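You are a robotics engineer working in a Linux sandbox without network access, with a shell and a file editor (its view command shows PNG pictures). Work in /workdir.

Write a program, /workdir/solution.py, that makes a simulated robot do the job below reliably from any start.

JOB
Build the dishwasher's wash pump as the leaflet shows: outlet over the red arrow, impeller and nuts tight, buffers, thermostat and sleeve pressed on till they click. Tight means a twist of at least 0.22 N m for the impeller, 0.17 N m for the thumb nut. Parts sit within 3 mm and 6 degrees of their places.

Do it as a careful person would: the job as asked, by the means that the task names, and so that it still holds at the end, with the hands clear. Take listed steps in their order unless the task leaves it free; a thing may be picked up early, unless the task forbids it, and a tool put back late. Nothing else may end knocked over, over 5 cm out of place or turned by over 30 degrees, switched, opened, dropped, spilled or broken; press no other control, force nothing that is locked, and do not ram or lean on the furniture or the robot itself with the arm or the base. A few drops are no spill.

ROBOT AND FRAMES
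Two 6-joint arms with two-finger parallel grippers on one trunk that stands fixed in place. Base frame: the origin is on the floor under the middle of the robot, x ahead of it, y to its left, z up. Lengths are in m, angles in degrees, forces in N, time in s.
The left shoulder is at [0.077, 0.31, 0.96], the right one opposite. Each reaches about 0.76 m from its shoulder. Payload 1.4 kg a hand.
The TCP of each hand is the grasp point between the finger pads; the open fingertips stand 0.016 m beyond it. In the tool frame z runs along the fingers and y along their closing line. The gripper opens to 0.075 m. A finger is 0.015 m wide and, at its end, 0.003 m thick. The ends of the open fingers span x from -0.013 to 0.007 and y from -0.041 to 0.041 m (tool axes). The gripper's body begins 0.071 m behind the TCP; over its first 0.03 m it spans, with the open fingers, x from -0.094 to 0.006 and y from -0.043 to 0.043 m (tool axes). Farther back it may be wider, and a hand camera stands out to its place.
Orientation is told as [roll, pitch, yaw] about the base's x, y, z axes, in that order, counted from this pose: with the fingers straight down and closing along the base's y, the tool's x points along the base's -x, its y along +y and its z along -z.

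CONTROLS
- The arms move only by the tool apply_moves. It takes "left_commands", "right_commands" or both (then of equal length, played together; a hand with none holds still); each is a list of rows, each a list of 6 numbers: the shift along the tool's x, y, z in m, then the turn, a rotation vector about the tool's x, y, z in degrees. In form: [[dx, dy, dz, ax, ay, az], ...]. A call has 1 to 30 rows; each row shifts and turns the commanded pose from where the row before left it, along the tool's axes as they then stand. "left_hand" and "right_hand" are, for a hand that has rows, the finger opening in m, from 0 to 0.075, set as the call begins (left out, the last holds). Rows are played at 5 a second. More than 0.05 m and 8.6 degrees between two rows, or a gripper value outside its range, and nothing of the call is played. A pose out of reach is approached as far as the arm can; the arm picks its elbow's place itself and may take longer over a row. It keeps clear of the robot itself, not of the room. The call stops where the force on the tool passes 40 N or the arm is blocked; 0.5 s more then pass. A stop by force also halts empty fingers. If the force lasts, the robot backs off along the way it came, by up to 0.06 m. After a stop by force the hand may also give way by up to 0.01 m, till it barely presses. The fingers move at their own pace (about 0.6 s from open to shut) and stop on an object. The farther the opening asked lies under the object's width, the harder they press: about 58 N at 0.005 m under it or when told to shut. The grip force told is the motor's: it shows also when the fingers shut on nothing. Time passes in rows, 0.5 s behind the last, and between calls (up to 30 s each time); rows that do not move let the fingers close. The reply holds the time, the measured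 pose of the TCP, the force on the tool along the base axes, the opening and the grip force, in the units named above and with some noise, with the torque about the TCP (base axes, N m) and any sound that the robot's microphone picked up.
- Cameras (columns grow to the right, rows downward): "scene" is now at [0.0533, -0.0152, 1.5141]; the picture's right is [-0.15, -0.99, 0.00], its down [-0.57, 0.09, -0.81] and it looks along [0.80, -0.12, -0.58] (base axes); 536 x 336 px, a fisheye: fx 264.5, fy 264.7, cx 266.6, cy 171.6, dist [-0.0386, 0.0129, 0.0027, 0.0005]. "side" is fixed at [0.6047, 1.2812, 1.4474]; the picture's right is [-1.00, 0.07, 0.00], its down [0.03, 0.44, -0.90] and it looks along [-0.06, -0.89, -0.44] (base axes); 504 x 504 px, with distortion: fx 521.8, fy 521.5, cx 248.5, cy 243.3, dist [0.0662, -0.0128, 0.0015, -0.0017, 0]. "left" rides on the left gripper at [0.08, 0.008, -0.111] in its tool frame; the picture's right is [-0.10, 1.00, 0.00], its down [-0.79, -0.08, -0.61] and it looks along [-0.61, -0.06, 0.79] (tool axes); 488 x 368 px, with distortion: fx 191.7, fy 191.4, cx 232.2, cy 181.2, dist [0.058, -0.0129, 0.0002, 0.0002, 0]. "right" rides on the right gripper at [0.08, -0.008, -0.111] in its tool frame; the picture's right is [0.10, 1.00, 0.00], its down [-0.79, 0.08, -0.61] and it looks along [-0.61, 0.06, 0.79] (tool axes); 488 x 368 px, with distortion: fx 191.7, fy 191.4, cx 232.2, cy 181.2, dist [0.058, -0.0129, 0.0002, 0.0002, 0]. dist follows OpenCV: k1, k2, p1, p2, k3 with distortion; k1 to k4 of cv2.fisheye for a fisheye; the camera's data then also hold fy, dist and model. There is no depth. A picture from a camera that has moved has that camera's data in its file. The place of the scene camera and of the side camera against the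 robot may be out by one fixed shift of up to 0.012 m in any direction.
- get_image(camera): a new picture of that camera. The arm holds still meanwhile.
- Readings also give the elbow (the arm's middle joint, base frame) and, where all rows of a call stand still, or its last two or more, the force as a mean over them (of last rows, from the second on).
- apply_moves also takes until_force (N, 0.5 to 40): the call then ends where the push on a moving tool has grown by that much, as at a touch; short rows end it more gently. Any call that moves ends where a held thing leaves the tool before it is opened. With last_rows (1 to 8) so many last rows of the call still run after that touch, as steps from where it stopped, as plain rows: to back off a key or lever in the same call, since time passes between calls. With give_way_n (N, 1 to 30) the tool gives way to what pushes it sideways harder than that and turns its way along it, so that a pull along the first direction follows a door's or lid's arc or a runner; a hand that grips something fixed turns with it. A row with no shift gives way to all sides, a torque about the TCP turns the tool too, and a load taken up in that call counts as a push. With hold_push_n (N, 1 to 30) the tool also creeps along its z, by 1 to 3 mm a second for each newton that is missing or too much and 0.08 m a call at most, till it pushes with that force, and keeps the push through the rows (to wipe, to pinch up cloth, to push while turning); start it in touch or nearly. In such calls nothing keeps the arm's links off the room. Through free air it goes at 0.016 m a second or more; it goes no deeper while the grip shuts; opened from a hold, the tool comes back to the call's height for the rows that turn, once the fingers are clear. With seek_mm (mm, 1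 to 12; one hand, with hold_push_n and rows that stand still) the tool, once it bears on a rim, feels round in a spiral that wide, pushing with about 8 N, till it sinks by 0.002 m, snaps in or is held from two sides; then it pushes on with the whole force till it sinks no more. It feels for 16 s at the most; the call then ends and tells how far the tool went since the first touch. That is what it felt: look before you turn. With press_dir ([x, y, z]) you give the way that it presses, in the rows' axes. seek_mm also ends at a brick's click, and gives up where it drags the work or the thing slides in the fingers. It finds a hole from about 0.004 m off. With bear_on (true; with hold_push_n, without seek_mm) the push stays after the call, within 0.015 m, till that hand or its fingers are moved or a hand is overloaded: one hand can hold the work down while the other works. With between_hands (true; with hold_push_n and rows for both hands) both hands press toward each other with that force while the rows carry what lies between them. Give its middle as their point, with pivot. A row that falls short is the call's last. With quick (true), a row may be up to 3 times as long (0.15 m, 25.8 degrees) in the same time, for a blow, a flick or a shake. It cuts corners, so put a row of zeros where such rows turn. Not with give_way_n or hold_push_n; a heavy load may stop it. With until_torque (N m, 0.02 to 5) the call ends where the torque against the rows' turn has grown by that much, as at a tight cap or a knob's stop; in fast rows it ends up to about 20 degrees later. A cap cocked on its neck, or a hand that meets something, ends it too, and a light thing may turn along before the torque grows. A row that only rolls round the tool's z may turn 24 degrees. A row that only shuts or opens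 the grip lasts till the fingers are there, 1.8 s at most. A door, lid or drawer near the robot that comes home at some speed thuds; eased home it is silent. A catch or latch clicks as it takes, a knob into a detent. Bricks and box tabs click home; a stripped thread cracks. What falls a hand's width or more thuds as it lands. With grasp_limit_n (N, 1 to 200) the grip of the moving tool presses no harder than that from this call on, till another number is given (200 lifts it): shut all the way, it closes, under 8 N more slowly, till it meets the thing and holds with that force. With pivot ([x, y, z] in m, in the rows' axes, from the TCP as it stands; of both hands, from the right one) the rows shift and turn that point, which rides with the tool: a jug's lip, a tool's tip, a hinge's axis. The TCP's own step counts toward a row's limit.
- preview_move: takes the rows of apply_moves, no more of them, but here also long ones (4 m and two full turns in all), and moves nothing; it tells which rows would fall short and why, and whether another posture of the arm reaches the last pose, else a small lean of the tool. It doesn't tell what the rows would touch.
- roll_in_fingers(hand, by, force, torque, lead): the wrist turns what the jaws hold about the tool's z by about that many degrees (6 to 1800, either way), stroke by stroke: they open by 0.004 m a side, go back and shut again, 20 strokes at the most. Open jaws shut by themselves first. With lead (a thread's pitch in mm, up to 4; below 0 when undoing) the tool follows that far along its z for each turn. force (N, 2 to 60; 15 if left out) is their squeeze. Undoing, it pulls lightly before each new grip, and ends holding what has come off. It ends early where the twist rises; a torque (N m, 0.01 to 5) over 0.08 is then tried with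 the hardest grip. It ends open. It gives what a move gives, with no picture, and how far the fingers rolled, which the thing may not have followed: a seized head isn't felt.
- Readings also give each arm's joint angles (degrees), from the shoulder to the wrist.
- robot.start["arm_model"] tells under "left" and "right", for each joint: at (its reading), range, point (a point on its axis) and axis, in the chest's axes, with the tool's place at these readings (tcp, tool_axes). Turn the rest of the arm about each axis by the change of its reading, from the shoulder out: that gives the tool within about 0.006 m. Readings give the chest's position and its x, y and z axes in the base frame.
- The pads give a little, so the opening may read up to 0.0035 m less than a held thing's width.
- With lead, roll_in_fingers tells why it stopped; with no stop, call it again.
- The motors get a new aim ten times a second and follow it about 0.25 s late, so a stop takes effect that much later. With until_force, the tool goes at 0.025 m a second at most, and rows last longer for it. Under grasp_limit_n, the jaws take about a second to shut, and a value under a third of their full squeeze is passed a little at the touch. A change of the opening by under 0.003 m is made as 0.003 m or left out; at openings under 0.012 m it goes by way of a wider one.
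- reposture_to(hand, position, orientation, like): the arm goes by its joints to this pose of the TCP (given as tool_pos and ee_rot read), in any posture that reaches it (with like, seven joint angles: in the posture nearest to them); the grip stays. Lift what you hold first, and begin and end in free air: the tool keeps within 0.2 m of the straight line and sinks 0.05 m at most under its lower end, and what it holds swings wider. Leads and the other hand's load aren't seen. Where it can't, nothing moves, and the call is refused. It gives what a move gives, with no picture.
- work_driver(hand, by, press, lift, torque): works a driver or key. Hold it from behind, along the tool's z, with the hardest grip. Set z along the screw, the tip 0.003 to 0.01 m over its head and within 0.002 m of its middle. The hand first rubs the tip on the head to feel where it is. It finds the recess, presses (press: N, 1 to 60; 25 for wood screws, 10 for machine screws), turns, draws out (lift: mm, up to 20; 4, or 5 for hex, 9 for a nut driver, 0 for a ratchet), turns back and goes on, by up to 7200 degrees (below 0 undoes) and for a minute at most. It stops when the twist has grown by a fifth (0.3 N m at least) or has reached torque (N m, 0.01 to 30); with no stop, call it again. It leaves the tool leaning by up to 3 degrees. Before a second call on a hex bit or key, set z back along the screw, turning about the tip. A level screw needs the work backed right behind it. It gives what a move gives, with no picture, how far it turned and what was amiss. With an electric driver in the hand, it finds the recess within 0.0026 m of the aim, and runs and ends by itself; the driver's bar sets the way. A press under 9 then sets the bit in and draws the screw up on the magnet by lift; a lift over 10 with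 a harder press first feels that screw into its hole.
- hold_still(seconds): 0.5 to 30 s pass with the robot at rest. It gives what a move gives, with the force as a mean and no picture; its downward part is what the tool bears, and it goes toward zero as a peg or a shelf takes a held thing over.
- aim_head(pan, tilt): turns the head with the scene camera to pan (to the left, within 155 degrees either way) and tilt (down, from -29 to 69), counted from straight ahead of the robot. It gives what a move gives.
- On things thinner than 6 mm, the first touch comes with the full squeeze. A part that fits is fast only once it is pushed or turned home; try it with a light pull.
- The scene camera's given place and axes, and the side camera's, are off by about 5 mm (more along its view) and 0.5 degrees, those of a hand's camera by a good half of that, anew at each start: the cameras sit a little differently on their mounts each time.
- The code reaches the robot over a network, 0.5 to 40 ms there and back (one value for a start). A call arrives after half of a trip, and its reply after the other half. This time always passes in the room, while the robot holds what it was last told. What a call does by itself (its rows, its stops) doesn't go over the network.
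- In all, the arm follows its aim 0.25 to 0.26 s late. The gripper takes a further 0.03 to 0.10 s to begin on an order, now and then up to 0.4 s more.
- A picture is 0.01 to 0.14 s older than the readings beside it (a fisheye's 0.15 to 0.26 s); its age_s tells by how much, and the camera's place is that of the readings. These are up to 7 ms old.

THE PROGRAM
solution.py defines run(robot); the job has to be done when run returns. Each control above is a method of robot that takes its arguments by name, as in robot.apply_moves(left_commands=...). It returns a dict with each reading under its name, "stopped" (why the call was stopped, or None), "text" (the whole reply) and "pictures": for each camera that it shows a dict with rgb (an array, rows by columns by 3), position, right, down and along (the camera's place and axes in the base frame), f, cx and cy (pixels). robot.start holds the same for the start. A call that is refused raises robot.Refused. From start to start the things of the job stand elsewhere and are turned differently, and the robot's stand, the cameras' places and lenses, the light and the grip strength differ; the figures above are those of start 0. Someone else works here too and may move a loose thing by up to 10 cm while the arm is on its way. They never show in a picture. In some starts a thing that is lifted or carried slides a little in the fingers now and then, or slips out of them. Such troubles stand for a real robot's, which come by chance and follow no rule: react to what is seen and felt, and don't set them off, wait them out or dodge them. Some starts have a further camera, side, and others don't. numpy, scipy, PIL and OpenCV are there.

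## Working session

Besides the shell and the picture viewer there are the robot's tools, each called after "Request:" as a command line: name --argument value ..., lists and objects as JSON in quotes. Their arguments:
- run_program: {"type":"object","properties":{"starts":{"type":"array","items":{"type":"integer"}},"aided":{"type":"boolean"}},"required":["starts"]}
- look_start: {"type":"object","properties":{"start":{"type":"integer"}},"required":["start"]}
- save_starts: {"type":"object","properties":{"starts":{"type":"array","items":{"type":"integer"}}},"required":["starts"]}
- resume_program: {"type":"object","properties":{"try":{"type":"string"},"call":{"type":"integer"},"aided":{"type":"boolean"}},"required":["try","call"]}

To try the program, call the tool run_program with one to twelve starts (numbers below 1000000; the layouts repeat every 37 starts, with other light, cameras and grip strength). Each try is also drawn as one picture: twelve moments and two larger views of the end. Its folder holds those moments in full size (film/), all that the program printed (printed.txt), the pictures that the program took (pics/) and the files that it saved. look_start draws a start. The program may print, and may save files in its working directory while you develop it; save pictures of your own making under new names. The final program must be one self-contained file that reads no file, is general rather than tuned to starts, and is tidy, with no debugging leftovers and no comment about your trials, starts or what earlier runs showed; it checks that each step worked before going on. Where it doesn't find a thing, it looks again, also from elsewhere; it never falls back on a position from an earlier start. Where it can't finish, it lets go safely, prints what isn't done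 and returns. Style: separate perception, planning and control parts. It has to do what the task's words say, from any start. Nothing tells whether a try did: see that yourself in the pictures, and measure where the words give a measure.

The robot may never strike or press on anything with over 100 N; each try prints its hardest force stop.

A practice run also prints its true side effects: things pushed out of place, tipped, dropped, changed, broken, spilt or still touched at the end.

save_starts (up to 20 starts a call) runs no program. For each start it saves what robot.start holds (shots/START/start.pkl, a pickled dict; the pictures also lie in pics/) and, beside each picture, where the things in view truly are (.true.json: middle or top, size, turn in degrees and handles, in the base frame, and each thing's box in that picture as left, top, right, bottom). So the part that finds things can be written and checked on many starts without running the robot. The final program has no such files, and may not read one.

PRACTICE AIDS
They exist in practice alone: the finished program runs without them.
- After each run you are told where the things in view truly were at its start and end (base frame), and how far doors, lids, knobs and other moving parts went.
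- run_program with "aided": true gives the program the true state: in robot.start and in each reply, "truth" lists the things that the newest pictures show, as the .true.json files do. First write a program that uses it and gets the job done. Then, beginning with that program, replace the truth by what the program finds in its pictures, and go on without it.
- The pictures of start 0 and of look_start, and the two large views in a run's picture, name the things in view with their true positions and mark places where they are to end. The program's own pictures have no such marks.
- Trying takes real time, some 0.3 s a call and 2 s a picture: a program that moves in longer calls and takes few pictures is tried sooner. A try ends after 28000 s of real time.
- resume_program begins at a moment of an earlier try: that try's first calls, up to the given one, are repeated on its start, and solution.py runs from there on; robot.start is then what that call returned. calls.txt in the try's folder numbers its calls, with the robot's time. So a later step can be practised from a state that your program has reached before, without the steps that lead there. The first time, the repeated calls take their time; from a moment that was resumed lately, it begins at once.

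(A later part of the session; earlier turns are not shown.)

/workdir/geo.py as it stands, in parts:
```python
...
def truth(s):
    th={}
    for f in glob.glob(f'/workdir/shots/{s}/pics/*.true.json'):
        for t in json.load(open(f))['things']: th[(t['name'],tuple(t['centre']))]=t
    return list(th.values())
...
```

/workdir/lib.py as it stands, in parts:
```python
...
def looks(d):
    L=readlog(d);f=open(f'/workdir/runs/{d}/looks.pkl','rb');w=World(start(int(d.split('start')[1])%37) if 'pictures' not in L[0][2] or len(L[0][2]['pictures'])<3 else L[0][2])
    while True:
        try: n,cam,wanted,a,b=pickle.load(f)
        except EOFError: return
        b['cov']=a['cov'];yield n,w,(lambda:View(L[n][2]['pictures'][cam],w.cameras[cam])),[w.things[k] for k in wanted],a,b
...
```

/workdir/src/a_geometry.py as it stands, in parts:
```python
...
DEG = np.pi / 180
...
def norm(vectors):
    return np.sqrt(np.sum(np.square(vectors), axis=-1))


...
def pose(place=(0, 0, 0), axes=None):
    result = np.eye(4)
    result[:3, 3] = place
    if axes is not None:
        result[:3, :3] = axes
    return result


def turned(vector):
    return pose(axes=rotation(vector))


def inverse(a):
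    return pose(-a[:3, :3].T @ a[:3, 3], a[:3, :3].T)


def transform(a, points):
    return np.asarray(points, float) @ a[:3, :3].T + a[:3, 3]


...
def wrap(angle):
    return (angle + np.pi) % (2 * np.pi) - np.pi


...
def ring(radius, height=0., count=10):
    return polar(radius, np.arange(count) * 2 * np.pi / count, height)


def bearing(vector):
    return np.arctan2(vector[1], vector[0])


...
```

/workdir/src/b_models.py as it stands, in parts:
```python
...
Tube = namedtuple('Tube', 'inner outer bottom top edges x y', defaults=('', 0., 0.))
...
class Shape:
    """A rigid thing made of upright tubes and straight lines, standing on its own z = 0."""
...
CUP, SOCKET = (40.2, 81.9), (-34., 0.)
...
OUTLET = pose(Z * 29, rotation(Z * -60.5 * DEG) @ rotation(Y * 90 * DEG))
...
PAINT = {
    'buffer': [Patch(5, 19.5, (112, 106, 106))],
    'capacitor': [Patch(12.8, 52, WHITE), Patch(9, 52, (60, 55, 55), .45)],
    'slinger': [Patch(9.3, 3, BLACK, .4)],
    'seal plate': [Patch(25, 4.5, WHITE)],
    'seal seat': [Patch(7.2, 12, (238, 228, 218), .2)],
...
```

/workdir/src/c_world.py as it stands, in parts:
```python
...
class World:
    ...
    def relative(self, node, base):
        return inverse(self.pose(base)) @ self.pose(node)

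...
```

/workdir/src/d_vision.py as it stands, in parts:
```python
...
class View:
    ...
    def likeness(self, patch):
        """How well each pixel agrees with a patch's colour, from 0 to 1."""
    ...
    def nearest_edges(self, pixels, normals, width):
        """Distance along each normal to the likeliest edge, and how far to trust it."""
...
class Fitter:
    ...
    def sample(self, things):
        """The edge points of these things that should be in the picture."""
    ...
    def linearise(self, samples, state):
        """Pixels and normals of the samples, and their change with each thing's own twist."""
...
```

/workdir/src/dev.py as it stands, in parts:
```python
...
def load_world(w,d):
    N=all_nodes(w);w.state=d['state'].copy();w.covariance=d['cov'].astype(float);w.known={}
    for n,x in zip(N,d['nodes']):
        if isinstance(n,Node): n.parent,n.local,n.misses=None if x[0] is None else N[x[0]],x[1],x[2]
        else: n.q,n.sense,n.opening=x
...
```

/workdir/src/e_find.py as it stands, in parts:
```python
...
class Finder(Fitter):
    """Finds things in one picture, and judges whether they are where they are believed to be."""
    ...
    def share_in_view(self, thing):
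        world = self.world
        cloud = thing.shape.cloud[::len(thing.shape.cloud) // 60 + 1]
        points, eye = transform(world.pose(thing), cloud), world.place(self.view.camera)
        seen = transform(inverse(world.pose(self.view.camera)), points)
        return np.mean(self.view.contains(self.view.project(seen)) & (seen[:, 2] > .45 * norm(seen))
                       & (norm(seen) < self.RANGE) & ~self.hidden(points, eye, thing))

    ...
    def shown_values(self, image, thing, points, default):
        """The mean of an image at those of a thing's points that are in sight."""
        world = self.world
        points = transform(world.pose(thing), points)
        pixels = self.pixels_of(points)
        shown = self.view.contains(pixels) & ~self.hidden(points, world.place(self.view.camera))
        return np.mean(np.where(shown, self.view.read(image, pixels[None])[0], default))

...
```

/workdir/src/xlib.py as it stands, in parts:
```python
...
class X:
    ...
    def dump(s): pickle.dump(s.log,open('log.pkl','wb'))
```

```bash
cd /workdir; export OMP_NUM_THREADS=1 OPENBLAS_NUM_THREADS=1; python - <<'E'
from lib import *
print([round([t for t in truth(s) if t['name']=='pump housing'][0]['yaw']-[t for t in truth(s) if t['name']=='wash motor'][0]['yaw']) for s in range(37) if any(t['name']=='pump housing' for t in truth(s))])
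E
cat > t2.py <<'E'
from lib import *
import os
out=[]
for f in sorted(glob.glob('runs/01[1-4]*/looks.pkl')):
    d=f.split('/')[1];s=int(d.split('start')[1]);T=[t for t in truth(s%37) if t['name']=='pump housing']
    if not T: continue
    yaw=(T[0]['yaw']+90)*DEG;moved=0;last=None
    try:
      for k,w,v,wanted,a,b in looks(d):
        try: load_world(w,b)
        except Exception as e: break
        h=[t for t in w.parts if t.name=='housing'][0]
        if h.parent is None: continue
        if isinstance(h.parent,Hand) and not isinstance(last,Hand): moved+=1
        last=h.parent
        if moved>1: break
        if isinstance(h.parent,Hand): continue
        if norm(w.relative(h,w.cameras['left'])[:3,3])>480 and norm(w.relative(h,w.cameras['right'])[:3,3])>480: continue
        true=yaw if h.parent is w.bench else bearing(w.pose(w.motor)[:,0])
        n=round(wrap(true-bearing(w.pose(h)[:,0]))/(120*DEG))
        V=v();F=Finder(w,V)
        if F.share_in_view(h)<.3: continue
        out.append((d,k,V.camera.name,n))
    except Exception as e: print(d,e)
pickle.dump(out,open('hous.pkl','wb'));print(len(out));import collections;print(collections.Counter((o[0],o[3]) for o in out))
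E
time python t2.py
```

```text
[0, 0, 0, 0, 0, 0, 0, 0, 0, 0, 0, 0, 0, 0, 1, 0, 1, 0, 0, 0, 2, 0, 1, 2, 0, 0, 0, 0, 0, -3, 0, 0, 0, 0, 0, 0, 0]
706
Counter({('012_start2', 0): 175, ('014_start2', 0): 93, ('014_start7', 0): 65, ('012_start3', 0): 57, ('012_start15', 0): 51, ('011_start7', 0): 49, ('014_start3', 0): 41, ('014_start9', 0): 41, ('014_start15', 0): 28, ('011_start3', 0): 24, ('011_start21', -1): 15, ('013_start4', 0): 15, ('011_start15', 1): 13, ('012_start7', 0): 13, ('011_start4', 0): 10, ('013_start9', 0): 9, ('014_start9', 1): 2, ('011_start21', 0): 1, ('011_start7', -1): 1, ('012_start3', -1): 1, ('014_start3', -1): 1, ('014_start3', 1): 1})
real	0m21.973s
user	0m20.206s
sys	0m1.016s
```

```bash
cd /workdir; export OMP_NUM_THREADS=1 OPENBLAS_NUM_THREADS=1; cat > t3.py <<'E'
from lib import *
H=pickle.load(open('hous.pkl','rb'));R=[]
sock=Shape([Tube(4.95, 6.9, 47, 61.1, 'TtBS', *SOCKET)]);outl=Shape([Tube(0,.1,0,.1)],limbs=[(OUTLET, Shape([Tube(0, 13.1, 46, 76.8, 'TS')]))])
for d in sorted({o[0] for o in H}):
    K={o[1]:o[3] for o in H if o[0]==d};prev=None
    for k,w,v,wanted,a,b in looks(d):
        if k not in K: continue
        load_world(w,b);h=[t for t in w.parts if t.name=='housing'][0];V=v();F=Finder(w,V);local=h.local;row=[]
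        C=w.relative(h,V.camera)
        if prev is not None and any(norm(C[:3,3]-p[:3,3])<15 for p in prev): continue
        prev=(prev or [])+[C]
        for j in range(3):
            h.local=local@turned(Z*(K[k]+j)*120*DEG);w.known={}
            S=F.sample([h]);f=[np.nan]*6
            if S:
                px,nr,*_=F.linearise(S,w.state)[0];off,wt=V.nearest_edges(px,nr,1.2);P=S[0].points
                so=(norm(P[:,:2]-SOCKET)<8)&(P[:,2]>47);q=transform(inverse(OUTLET),P);ou=(q[:,2]>47)&(norm(q[:,:2])<14)
                f[:4]=wt[so].sum(),so.sum(),wt[ou].sum(),ou.sum()
            mouth = ring(2.2, 61.3) + (*SOCKET, 0);outlet = transform(OUTLET, [(-13.5, 0, z) for z in np.linspace(56, 72, 6)])
            f[4]=F.shown_values(V.likeness(PAINT['housing'][0]),h,outlet,.6);f[5]=F.shown_values(V.tones[...,0],h,mouth,3.6)
            row.append(f)
        R.append((d,k,norm(C[:3,3]),h.parent is w.bench,np.array(row)))
pickle.dump(R,open('hous2.pkl','wb'));print(len(R))
E
time python t3.py; cat > t4.py <<'E'
import pickle,numpy as np
np.set_printoptions(precision=2,suppress=True,linewidth=200)
R=pickle.load(open('hous2.pkl','rb'))
def ev(name,f):
    for lab,sel in (('near bench',lambda r:r[2]<300 and r[3]),('far bench',lambda r:r[2]>=300 and r[3]),('motor',lambda r:not r[3])):
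        S=np.array([f(np.nan_to_num(r[4])) for r in R if sel(r)]);m=S[:,0]-S[:,1:].max(1)
        print(f'{name:10s}{lab:11s} n={len(S)} wrong={np.mean(m<0):.2f} mean={m.mean():.2f} min={m.min():.2f} p10={np.percentile(m,10):.2f}')
ev('old',lambda a:a[:,4]-a[:,5])
ev('sock',lambda a:(a[:,0]+.3*5)/(a[:,1]+5))
ev('outl',lambda a:(a[:,2]+.3*5)/(a[:,3]+5))
ev('both',lambda a:(a[:,0]+a[:,2]+.3*5)/(a[:,1]+a[:,3]+5))
ev('sum',lambda a:(a[:,0]+a[:,2]-.3*(a[:,1]+a[:,3]))/20)
ev('col',lambda a:a[:,4])
ev('mix',lambda a:(a[:,0]+.3*5)/(a[:,1]+5)+(a[:,2]+.3*5)/(a[:,3]+5)+.5*a[:,4])
ev('mix2',lambda a:(a[:,0]+.3*5)/(a[:,1]+5)+(a[:,2]+.3*5)/(a[:,3]+5)+a[:,4])
E
python t4.py
```

```text
283
old       near bench  n=60 wrong=0.25 mean=0.45 min=-1.92 p10=-0.45
old       far bench   n=184 wrong=0.67 mean=-0.20 min=-1.20 p10=-0.90
old       motor       n=39 wrong=0.46 mean=0.06 min=-1.12 p10=-0.66
sock      near bench  n=60 wrong=0.07 mean=0.17 min=-0.07 p10=0.04
sock      far bench   n=184 wrong=0.05 mean=0.14 min=-0.28 p10=0.00
sock      motor       n=39 wrong=0.05 mean=0.15 min=-0.07 p10=0.03
outl      near bench  n=60 wrong=0.25 mean=0.05 min=-0.20 p10=-0.09
outl      far bench   n=184 wrong=0.34 mean=0.02 min=-0.21 p10=-0.07
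outl      motor       n=39 wrong=0.33 mean=0.05 min=-0.15 p10=-0.07
both      near bench  n=60 wrong=0.02 mean=0.16 min=-0.13 p10=0.04
both      far bench   n=184 wrong=0.05 mean=0.16 min=-0.21 p10=0.05
both      motor       n=39 wrong=0.08 mean=0.15 min=-0.04 p10=0.03
sum       near bench  n=60 wrong=0.05 mean=0.37 min=-0.26 p10=0.11
sum       far bench   n=184 wrong=0.05 mean=0.20 min=-0.16 p10=0.06
sum       motor       n=39 wrong=0.08 mean=0.31 min=-0.18 p10=0.08
col       near bench  n=60 wrong=0.65 mean=-0.14 min=-0.86 p10=-0.64
col       far bench   n=184 wrong=0.35 mean=-0.03 min=-0.78 p10=-0.39
col       motor       n=39 wrong=0.64 mean=-0.10 min=-0.63 p10=-0.44
mix       near bench  n=60 wrong=0.23 mean=0.22 min=-0.36 p10=-0.12
mix       far bench   n=184 wrong=0.16 mean=0.19 min=-0.24 p10=-0.03
mix       motor       n=39 wrong=0.18 mean=0.19 min=-0.19 p10=-0.02
mix2      near bench  n=60 wrong=0.42 mean=0.16 min=-0.79 p10=-0.41
mix2      far bench   n=184 wrong=0.27 mean=0.19 min=-0.56 p10=-0.19
mix2      motor       n=39 wrong=0.36 mean=0.15 min=-0.38 p10=-0.19
real	0m17.708s
user	0m17.276s
sys	0m0.396s
```

```bash
cd /workdir; export OMP_NUM_THREADS=1 OPENBLAS_NUM_THREADS=1; cat >> t4.py <<'E'
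print()
for d in sorted({r[0] for r in R}):
    v=np.zeros(3);o=[]
    for r in R:
        if r[0]==d:
            a=np.nan_to_num(r[4]);s=(a[:,0]+a[:,2]-.3*(a[:,1]+a[:,3]))/20;v=.9*v+s;o.append(f"{s[0]-s[1:].max():.2f}{'n' if r[2]<300 else ''}{'' if r[3] else 'M'}")
    print(d,' '.join(o[:26]))
E
python t4.py | tail -16
```

```text
011_start15 0.21 0.21 0.28 0.20 0.23 -0.02 0.18
011_start21 0.34 0.22 0.12n 0.19n 0.14n 0.12 0.32n 0.13n 0.07 0.17 0.40n
011_start3 0.50n 0.20 0.31 0.21 0.26 0.25n 0.13n 0.18 -0.00 -0.09 -0.10 0.31 0.12 0.10 0.07 0.56n 0.42n
011_start4 0.39n 0.16 0.41 -0.05n 0.14 0.35n 0.16 0.19n 0.17 0.20
011_start7 0.41n 0.07 0.48 0.15 0.40n 0.02n 0.12 0.10 0.12 0.33 0.21 0.24 0.28 0.28 0.21 0.14 0.27 0.60n 0.47n 0.26M 0.71nM 0.48nM 0.26nM 0.22nM
012_start15 0.76n 0.31 0.41 0.53 0.05n 0.27 0.44n 0.39 0.52n 0.38 0.32 0.41 0.26 0.26 -0.16 0.31 0.26 0.33 0.30
012_start2 0.55n 0.22 0.35 0.20 0.31 0.28 0.39 -0.05 0.17 0.45n 0.10 0.29n 0.61n 0.29n 0.07 0.16 0.15 0.08 0.08 0.06 0.23 0.10 0.22
012_start3 0.24 0.14 -0.10 -0.02 0.43n 0.31n 0.08 -0.07 0.20 0.24 0.11 0.04 0.18 0.42 -0.00 0.01 0.06 0.16 0.19 0.24 0.28 0.19 0.22 0.11 0.18 0.21
012_start7 0.54n 0.09 0.28 0.16 0.19 0.26 0.58n 0.61n
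013_start4 -0.00n 0.19 0.49n -0.26n 0.31 0.21n 0.53 0.57n 0.27
013_start9 0.48n 0.28 0.41 0.20 0.59n 0.35n 0.15 0.25 0.25
014_start15 0.32 0.35 0.27 0.34 0.22 0.63n 0.36 0.25 0.17n 0.34 0.36n 0.23 0.30n
014_start2 0.11 0.03 0.13 0.19 0.03 0.01 0.47n 0.39n 0.09nM 0.72nM 0.22nM 0.16nM 0.32nM 0.67nM 0.63nM -0.03M 0.12M -0.14nM -0.18nM 0.55nM 0.08nM 0.16nM
014_start3 0.18 0.18 0.06 0.21 0.02 0.23 0.33 0.29 0.33 0.14 0.18 0.22 0.16 0.24 0.57n 0.17n 0.21n 0.23nM 0.19nM 0.54nM 0.55nM
014_start7 0.54n 0.18 0.16 0.33 0.15 0.15 0.40 0.18 0.28 0.26 0.22 0.25 0.21 0.24 0.23 0.23 0.22 0.67n 0.47n 0.52nM 0.49nM 0.20nM 0.27nM 0.05nM 0.49nM 0.64nM
014_start9 0.53n 0.30 0.10 0.17 0.17 0.20 0.04 0.46 0.09 0.25 0.23 0.21 0.20 0.24 0.14 0.16 0.63n 0.57n 0.50nM 0.24nM 0.44nM 0.46nM
```

```bash
cd /workdir; for r in 014_start2 014_start7 014_start9 014_start3; do echo == $r; grep -E "range|turn [0-9]|tighten" runs/$r/notes.txt | awk '{printf "%s ", $0; print ""}' | sed -E 's/ +/ /g' | awk '{ if ($3=="range") print; else { n=split($0,a,"]"); m=split(a[1],b," "); printf "%s%s/h%s/%s ", ($3=="tighten"?"T":""), int($4), $6, b[m] } }' | fold -w 220; echo; done
```

```text
== 014_start2
 639 660.4 range -90.00 90.00 
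45/h6.18/0.03 90/h5.89/0.03 150/h5.74/0.08 190/h5.51/0.11 230/h5.47/0.05 270/h5.24/0.06 330/h5.46/0.08 370/h4.27/0.01 410/h4.96/0.05 450/h4.42/0.06 510/h5.19/0.07 550/h4.60/0.05 590/h4.94/0.11 630/h4.41/0.03 690/h4.52/0.
02 730/h3.71/0.04 770/h3.90/0.06 810/h3.82/0.07 870/h4.88/0.05 910/h3.79/0.04 950/h4.01/0.05 990/h4.37/0.01 1050/h3.87/0.05 1090/h3.01/0.06 1130/h3.40/0.02 1170/h3.22/0.01 1230/h3.19/0.04 1270/h2.27/0.05 1310/h2.65/0.08 
1350/h2.56/0.07 1410/h3.31/0.04 1450/h2.76/0.05 1490/h2.82/0.06 1530/h2.53/0.05 1590/h3.18/0.09 1630/h2.22/0.01 1670/h2.63/0.08 1710/h2.23/0.02 1770/h1.78/0.08 1810/h1.39/0.02 1850/h1.60/0.03 1890/h1.14/0.05 1950/h2.29/0
.05 1990/h1.47/-0.02 2030/h1.84/0.1 2070/h1.43/0.05 2130/h2.53/0.03 2170/h1.88/0.01 2210/h2.01/0.05 2250/h1.76/-0.01 2310/h1.78/0.09 2350/h0.92/0.07 2390/h1.45/0.02 2430/h1.07/0.05 2490/h1.41/0.19 T28/h0.85/0.11 T26/h1.3
3/0.1 T24/h0.87/0.09 T22/h1.37/0.13 T20/h1.11/0.12 T18/h0.99/0.11 T16/h0.90/0.13 T14/h1.44/0.11 T12/h0.94/0.18 T10/h0.63/0.12 T8/h0.25/0.16 T6/h0.98/0.18 T4/h1.46/0.14 T2/h1.10/0.11 T0/h0.80/0.16 T-2/h0.71/0.21 T-4/h0.73
/0.17 T-6/h0.64/0.19 T-8/h0.71/0.13 T-10/h1.09/0.14 T-12/h1.61/0.16 T-14/h1.03/0.14 T-16/h0.13/0.18 T-18/h0.45/0.19 T-20/h0.17/0.2 T-22/h0.18/0.16 T-24/h1.10/0.16 T-26/h1.11/0.15 T-28/h1.23/0.16 T-30/h1.19/0.16 T-32/h1.0
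2/0.15 T-34/h1.02/0.16 T-36/h0.97/0.18 T-38/h1.00/0.16 T-40/h1.21/0.17 T-42/h1.42/0.19 T-44/h0.88/0.19 T-46/h0.98/0.22 T-48/h1.49/0.24 T-50/h1.15/0.25 T-52/h0.95/0.22 T-54/h0.96/0.18 T-56/h0.90/0.16 T-58/h0.79/0.2 T-60/h
0.91/0.16 T-62/h0.94/0.16 T-64/h0.95/0.18 T-66/h0.89/0.15 T-68/h0.90/0.19 T-70/h0.83/0.39 
== 014_start7

== 014_start9

== 014_start3
 293 306.8 range -100.00 20.00 
50/h5.34/0.07 100/h6.28/0.02 160/h5.94/0.1 190/h5.79/0.02 220/h6.31/-0.01 280/h6.20/0.05 310/h6.25/0.03 340/h6.48/0.09 400/h4.98/0.09 430/h4.97/0.1 460/h5.08/0.08 520/h5.06/0.03 550/h4.72/0.09 580/h4.45/0.03 640/h5.11/0.
04 670/h5.05/-0.01 700/h4.46/0.03 760/h4.18/0.1 790/h4.45/0.01 820/h3.95/0.06 880/h4.69/0.1 910/h5.29/-0.03  364 436.2 range -90.00 90.00 
45/h3.05/0.0 90/h2.81/0.0 150/h3.28/0.06 190/h3.10/0.04 230/h3.01/0.04 270/h2.68/0.0 330/h3.07/0.03 370/h2.57/0.06 410/h2.53/0.01 450/h2.16/0.06 510/h3.01/0.1 550/h2.45/0.08 590/h2.90/0.03 630/h2.47/0.06 690/h1.40/0.03 7
30/h1.01/0.03 770/h1.39/0.02 810/h1.24/0.04 870/h1.47/0.06 910/h1.22/0.04 950/h1.24/0.02 990/h0.54/0.06 1050/h1.33/0.04 1090/h0.77/0.04 1130/h1.17/0.07 1170/h0.68/0.07 1230/h1.35/0.02 1270/h1.55/0.18 T-12/h1.23/0.18 T-14
/h1.26/0.16 T-16/h1.96/0.18 T-18/h1.47/0.2 T-20/h1.34/0.16 T-22/h1.35/0.2 T-24/h1.45/0.19 T-26/h1.36/0.16 T-28/h1.35/0.23 T-30/h1.26/0.27 T-32/h1.35/0.17 T-34/h1.36/0.24 T-36/h1.27/0.23 T-38/h1.23/0.24 T-40/h1.25/0.24 T-
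42/h1.14/0.26 T-44/h1.18/0.28 T-46/h1.87/0.27 T-48/h1.25/0.27 T-50/h1.23/0.3 T-52/h1.25/0.24 T-54/h1.26/0.3 T-56/h1.95/0.28 T-58/h1.07/0.27 T-60/h1.88/0.29 T-62/h1.14/0.3 T-64/h1.15/0.33 T-66/h1.05/0.28 T-68/h1.22/0.31 T
-70/h1.04/0.36 
```

```bash
cd /workdir; for r in 012_start15 012_start3 012_start2 012_start7 013_start15 013_start4 013_start9; do echo == $r; grep -E "range|turn [0-9]|tighten" runs/$r/notes.txt | sed -E 's/ +/ /g; s/^ //' | awk '{ if ($3=="range") print; else { n=split($0,a,"]"); m=split(a[1],b," "); printf "%s%s/h%s/%s ", ($3=="tighten"?"T":""), int($4), $6, b[m] } }' | fold -w 220; echo; done; grep -E "tighten" runs/014_start2/notes.txt | tail -5;  grep -E "tighten" runs/014_start3/notes.txt | tail -5; ls runs/014_start2; head -c 1500 runs/014_start2/printed.txt
```

```text
== 012_start15
429 500.1 range -100.00 20.00
50/h3.88/0.09 100/h3.99/0.11 160/h3.90/0.1 190/h3.95/0.01 220/h3.50/0.07 280/h3.23/0.04 310/h3.34/0.07 340/h3.21/0.07 400/h2.75/0.07 430/h2.28/0.09 460/h2.37/-0.02 520/h2.45/0.05 550/h2.65/0.11 580/h2.14/0.09 640/h2.69/0
.06 670/h1.89/0.06 700/h1.97/0.03 760/h2.00/0.1 790/h1.80/0.05 820/h1.89/0.0 880/h1.22/0.07 910/h1.00/0.02 940/h1.18/-0.06 1000/h1.31/0.07 1030/h0.84/0.05 1060/h0.41/0.02 1120/h-1.35/0.28 T-42/h-1.46/0.4 
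== 012_start3

== 012_start2
616 733.2 range -120.00 60.00
60/h4.28/0.08 120/h4.45/0.04 180/h4.31/0.06 240/h3.66/0.11 300/h3.41/0.05 360/h3.66/0.03 420/h3.06/0.05 480/h2.43/0.09 540/h2.57/0.02 600/h1.62/0.05 660/h0.96/0.08 720/h2.02/0.05 780/h1.40/0.09 840/h0.81/0.03 900/h1.12/0
.04 960/h0.21/0.07 1020/h-0.01/0.02 1080/h0.58/0.14 1140/h-0.10/0.16 
== 012_start7

== 013_start15

== 013_start4

== 013_start9

 798  972.3 tighten -62.00 h 0.94 tq [0.28, 0.0, 0.16] lag -0.77 w 23.40 58.80
 799  973.5 tighten -64.00 h 0.95 tq [0.09, 0.03, 0.18] lag -0.99 w 23.40 58.20
 800  974.6 tighten -66.00 h 0.89 tq [0.18, 0.06, 0.15] lag -0.83 w 23.40 58.10
 801  975.7 tighten -68.00 h 0.90 tq [0.13, 0.03, 0.19] lag -1.04 w 23.40 58.70
 802  976.9 tighten -70.00 h 0.83 tq [0.38, -0.07, 0.39] lag -1.70 w 23.40 58.70
 448  598.9 tighten -62.00 h 1.14 tq [-0.03, 0.0, 0.3] lag -1.78 w 23.20 55.90
 449  600.0 tighten -64.00 h 1.15 tq [-0.02, -0.05, 0.33] lag -1.98 w 23.20 54.80
 450  601.2 tighten -66.00 h 1.05 tq [-0.05, -0.08, 0.28] lag -2.08 w 23.20 55.30
 451  602.3 tighten -68.00 h 1.22 tq [0.09, 0.34, 0.31] lag -2.03 w 23.20 55.40
 452  603.4 tighten -70.00 h 1.04 tq [-0.06, -0.1, 0.36] lag -2.18 w 23.20 54.50
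calls.txt
film
film.png
log.pkl
looks.pkl
notes.txt
pics
printed.txt
solution.py
```

```bash
cd /workdir; for r in runs/01[1-4]_*; do echo == $r; grep -E "STEP|TROUBLE|SOUND|cut" $r/notes.txt | grep -v "snap" | awk '{ if ($3=="STEP") s=$5" "$6; else print "   ["s"]", $0 }' | cut -c1-150 | head -14; done
```

```text
== runs/011_start15
== runs/011_start21
   [302.92 ]  112  175.4 TROUBLE the fingers did not close on the sleeve
   [645.36 ]  205  361.6 TROUBLE pick
== runs/011_start3
   [146.96 ]  103  142.6 cut stopped in row 1 (right hand): the force on the tool passed its limit at 42 N (the readings are from after the stop); the
   [146.96 ]  104  143.3 TROUBLE a move was cut short: stopped in row 1 (right hand): the force on the tool passed its limit at 42 N (the readings are
   [257.01 ]  123  174.3 cut None [('right hand out of reach, approached as far as the arm can', 'row 2 (row 2: the arm would meet the other arm; shor
   [257.01 ]  124  175.1 TROUBLE a move was cut short: out of reach
== runs/011_start4
== runs/011_start7
   [500.66 ]  293  303.7 cut None [('right hand out of reach, approached as far as the arm can', "row 1 (row 1: the arm would meet the robot's body; s
   [500.66 ]  294  304.4 TROUBLE a move was cut short: out of reach
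   [500.66 ]     raise Trouble('a move was cut short: %s' % (reply['stopped'] or 'out of reach'))
   [500.66 ] <run_path>.Trouble: a move was cut short: out of reach
== runs/012_start15
   [slinger 110.54]   59   73.1 TROUBLE the slinger slipped out of the fingers
   [slinger 110.54]   65   84.2 SOUND heard thud
   [slinger 110.54]   91  117.9 TROUBLE the slinger is not to be found
   [slinger 110.54]  122  161.7 TROUBLE the slinger is not to be found
   [slinger 110.54]  141  183.3 TROUBLE no hand can bring the slinger to its place
   [slinger 110.54]  145  190.5 TROUBLE no hand can bring the slinger to its place
   [slinger 110.54]  149  194.7 TROUBLE no hand can bring the slinger to its place
   [slinger 110.54]  153  198.8 TROUBLE no hand can bring the slinger to its place
   [slinger 110.54]  157  203.0 TROUBLE no hand can bring the slinger to its place
   [slinger 110.54]  161  207.2 TROUBLE no hand can bring the slinger to its place
   [impeller 810.04]  384  438.4 cut stopped in row 5 (right hand): the held thing left the tool; the commanded pose is now the measured one []
   [impeller 810.04]  385  439.1 TROUBLE stopped in row 5 (right hand): the held thing left the tool; the commanded pose is now the measured one
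== runs/012_start2
   [slinger 169.08]   91  108.4 TROUBLE the slinger slipped out of the fingers
   [slinger 169.08]   96  116.9 SOUND heard thud, thud, thud
   [slinger 169.08]  122  150.0 TROUBLE the slinger is not to be found
   [slinger 169.08]  153  192.2 TROUBLE the slinger is not to be found
   [slinger 169.08]  184  234.5 TROUBLE the slinger is not to be found
   [slinger 169.08]  225  287.2 TROUBLE the slinger is not to be found
   [slinger 169.08]  256  329.6 TROUBLE the slinger is not to be found
   [slinger 169.08]  287  372.3 TROUBLE the slinger is not to be found
   [slinger 169.08]  318  415.0 TROUBLE the slinger is not to be found
   [slinger 169.08]  359  469.5 TROUBLE the slinger is not to be found
   [impeller 1180.77]  661  842.6 cut stopped in row 5 (left hand): the held thing left the tool; the commanded pose is now the measured one []
   [impeller 1180.77]  662  843.3 TROUBLE stopped in row 5 (left hand): the held thing left the tool; the commanded pose is now the measured one
   [impeller 1180.77]  694  889.2 TROUBLE the impeller is not to be found
   [impeller 1180.77]  725  933.5 TROUBLE the impeller is not to be found
== runs/012_start3
   [buffer 92.48]  108  126.5 cut stopped in row 4 (left hand): the arm was blocked (hand on something outside); the commanded pose is now the measure
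   [buffer 92.48]  109  127.2 TROUBLE stopped in row 4 (left hand): the arm was blocked (hand on something outside); the commanded pose is now the mea
   [buffer 92.48]  134  162.2 cut stopped in row 4 (left hand): the arm was blocked (hand on something outside); the commanded pose is now the measure
   [buffer 92.48]  135  163.0 TROUBLE stopped in row 4 (left hand): the arm was blocked (hand on something outside); the commanded pose is now the mea
   [buffer 92.48]  161  198.9 cut stopped in row 4 (left hand): the arm was blocked (hand on something outside); the commanded pose is now the measure
   [buffer 92.48]  162  199.6 TROUBLE stopped in row 4 (left hand): the arm was blocked (hand on something outside); the commanded pose is now the mea
   [buffer 92.48]  188  235.6 cut stopped in row 4 (left hand): the arm was blocked (hand on something outside); the commanded pose is now the measure
   [buffer 92.48]  189  236.3 TROUBLE stopped in row 4 (left hand): the arm was blocked (hand on something outside); the commanded pose is now the mea
   [buffer 92.48]  214  271.0 cut stopped in row 4 (left hand): the arm was blocked (hand on something outside); the commanded pose is now the measure
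   [buffer 92.48]  215  271.7 TROUBLE stopped in row 4 (left hand): the arm was blocked (hand on something outside); the commanded pose is now the mea
   [buffer 92.48]  238  305.5 cut stopped in row 4 (left hand): the arm was blocked (hand on something outside); the commanded pose is now the measure
   [buffer 92.48]  239  306.3 TROUBLE stopped in row 4 (left hand): the arm was blocked (hand on something outside); the commanded pose is now the mea
   [buffer 92.48]  266  342.7 cut stopped in row 4 (left hand): the arm was blocked (hand on something outside); the commanded pose is now the measure
   [buffer 92.48]  267  343.4 TROUBLE stopped in row 4 (left hand): the arm was blocked (hand on something outside); the commanded pose is now the mea
== runs/012_start7
   [housing 185.46]  107  126.1 SOUND heard thud
   [housing 185.46]  107  126.1 cut stopped in row 7 (right hand): the held thing left the tool; the commanded pose is now the measured one []
   [housing 185.46]  109  127.6 TROUBLE stopped in row 7 (right hand): the held thing left the tool; the commanded pose is now the measured one
== runs/013_start15
   []   63   71.9 cut stopped in row 1 (left hand): the held thing left the tool; the commanded pose is now the measured one []
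== runs/013_start4
   []     thing,plan=job.choose(name,job.seat_for(STEPS[3]));side=plan.side
== runs/013_start9
   []  117  133.3 cut stopped in row 2 (left hand): the held thing left the tool; the commanded pose is now the measured one []
== runs/014_start15
   [slinger 99.57]   54   71.7 cut stopped in row 2 (left hand): the held thing left the tool; the commanded pose is now the measured one []
   [slinger 99.57]   70   88.1 TROUBLE the slinger slipped out of the fingers
   [slinger 99.57]  100  122.1 TROUBLE the slinger slipped out of the fingers
   [slinger 99.57]  127  151.8 TROUBLE the slinger slipped out of the fingers
   [seal plate]  316  361.7 TROUBLE the seal plate is not to be found
   [seal plate]  346  401.6 TROUBLE the seal plate is not to be found
== runs/014_start2
== runs/014_start3
   [nut 512.01]  344  409.6 TROUBLE the thread of the nut does not take
== runs/014_start7
   [gasket 169.17]   93  115.8 cut stopped in row 3 (left hand): the held thing left the tool; the commanded pose is now the measured one []
   [gasket 169.17]   94  116.5 TROUBLE stopped in row 3 (left hand): the held thing left the tool; the commanded pose is now the measured one
   [sleeve 606.59]  314  354.2 SOUND heard thud
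   [sleeve 606.59]  316  354.2 TROUBLE the sleeve slipped out of the fingers
   [sleeve 606.59]  361  416.8 TROUBLE the sleeve is not to be found
   [sleeve 606.59]  392  461.9 TROUBLE the sleeve is not to be found
== runs/014_start9
   [slinger 109.98]   58   78.6 TROUBLE the fingers came down on something
   [slinger 109.98]  110  133.3 cut stopped in row 4 (left hand): the held thing left the tool; the commanded pose is now the measured one []
   [slinger 109.98]  111  134.0 TROUBLE stopped in row 4 (left hand): the held thing left the tool; the commanded pose is now the measured one
   [gasket 365.00]  207  238.8 cut stopped in row 6 (left hand): the held thing left the tool; the commanded pose is now the measured one []
   [gasket 365.00]  209  240.2 TROUBLE stopped in row 6 (left hand): the held thing left the tool; the commanded pose is now the measured one
   [gasket 365.00]  246  283.0 TROUBLE the gasket could not be taken up
   [sleeve 853.91]  485  519.5 TROUBLE the sleeve slipped out of the fingers
   [sleeve 853.91]  520  549.5 TROUBLE no hand can bring the sleeve to its place
   [sleeve 853.91]  524  563.2 TROUBLE no hand can bring the sleeve to its place
   [sleeve 853.91]  528  572.7 TROUBLE no hand can bring the sleeve to its place
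   [sleeve 853.91]  532  582.0 TROUBLE no hand can bring the sleeve to its place
   [sleeve 853.91]  536  591.1 TROUBLE no hand can bring the sleeve to its place
   [sleeve 853.91]  540  600.1 TROUBLE no hand can bring the sleeve to its place
   [sleeve 853.91]  544  609.3 TROUBLE no hand can bring the sleeve to its place
```

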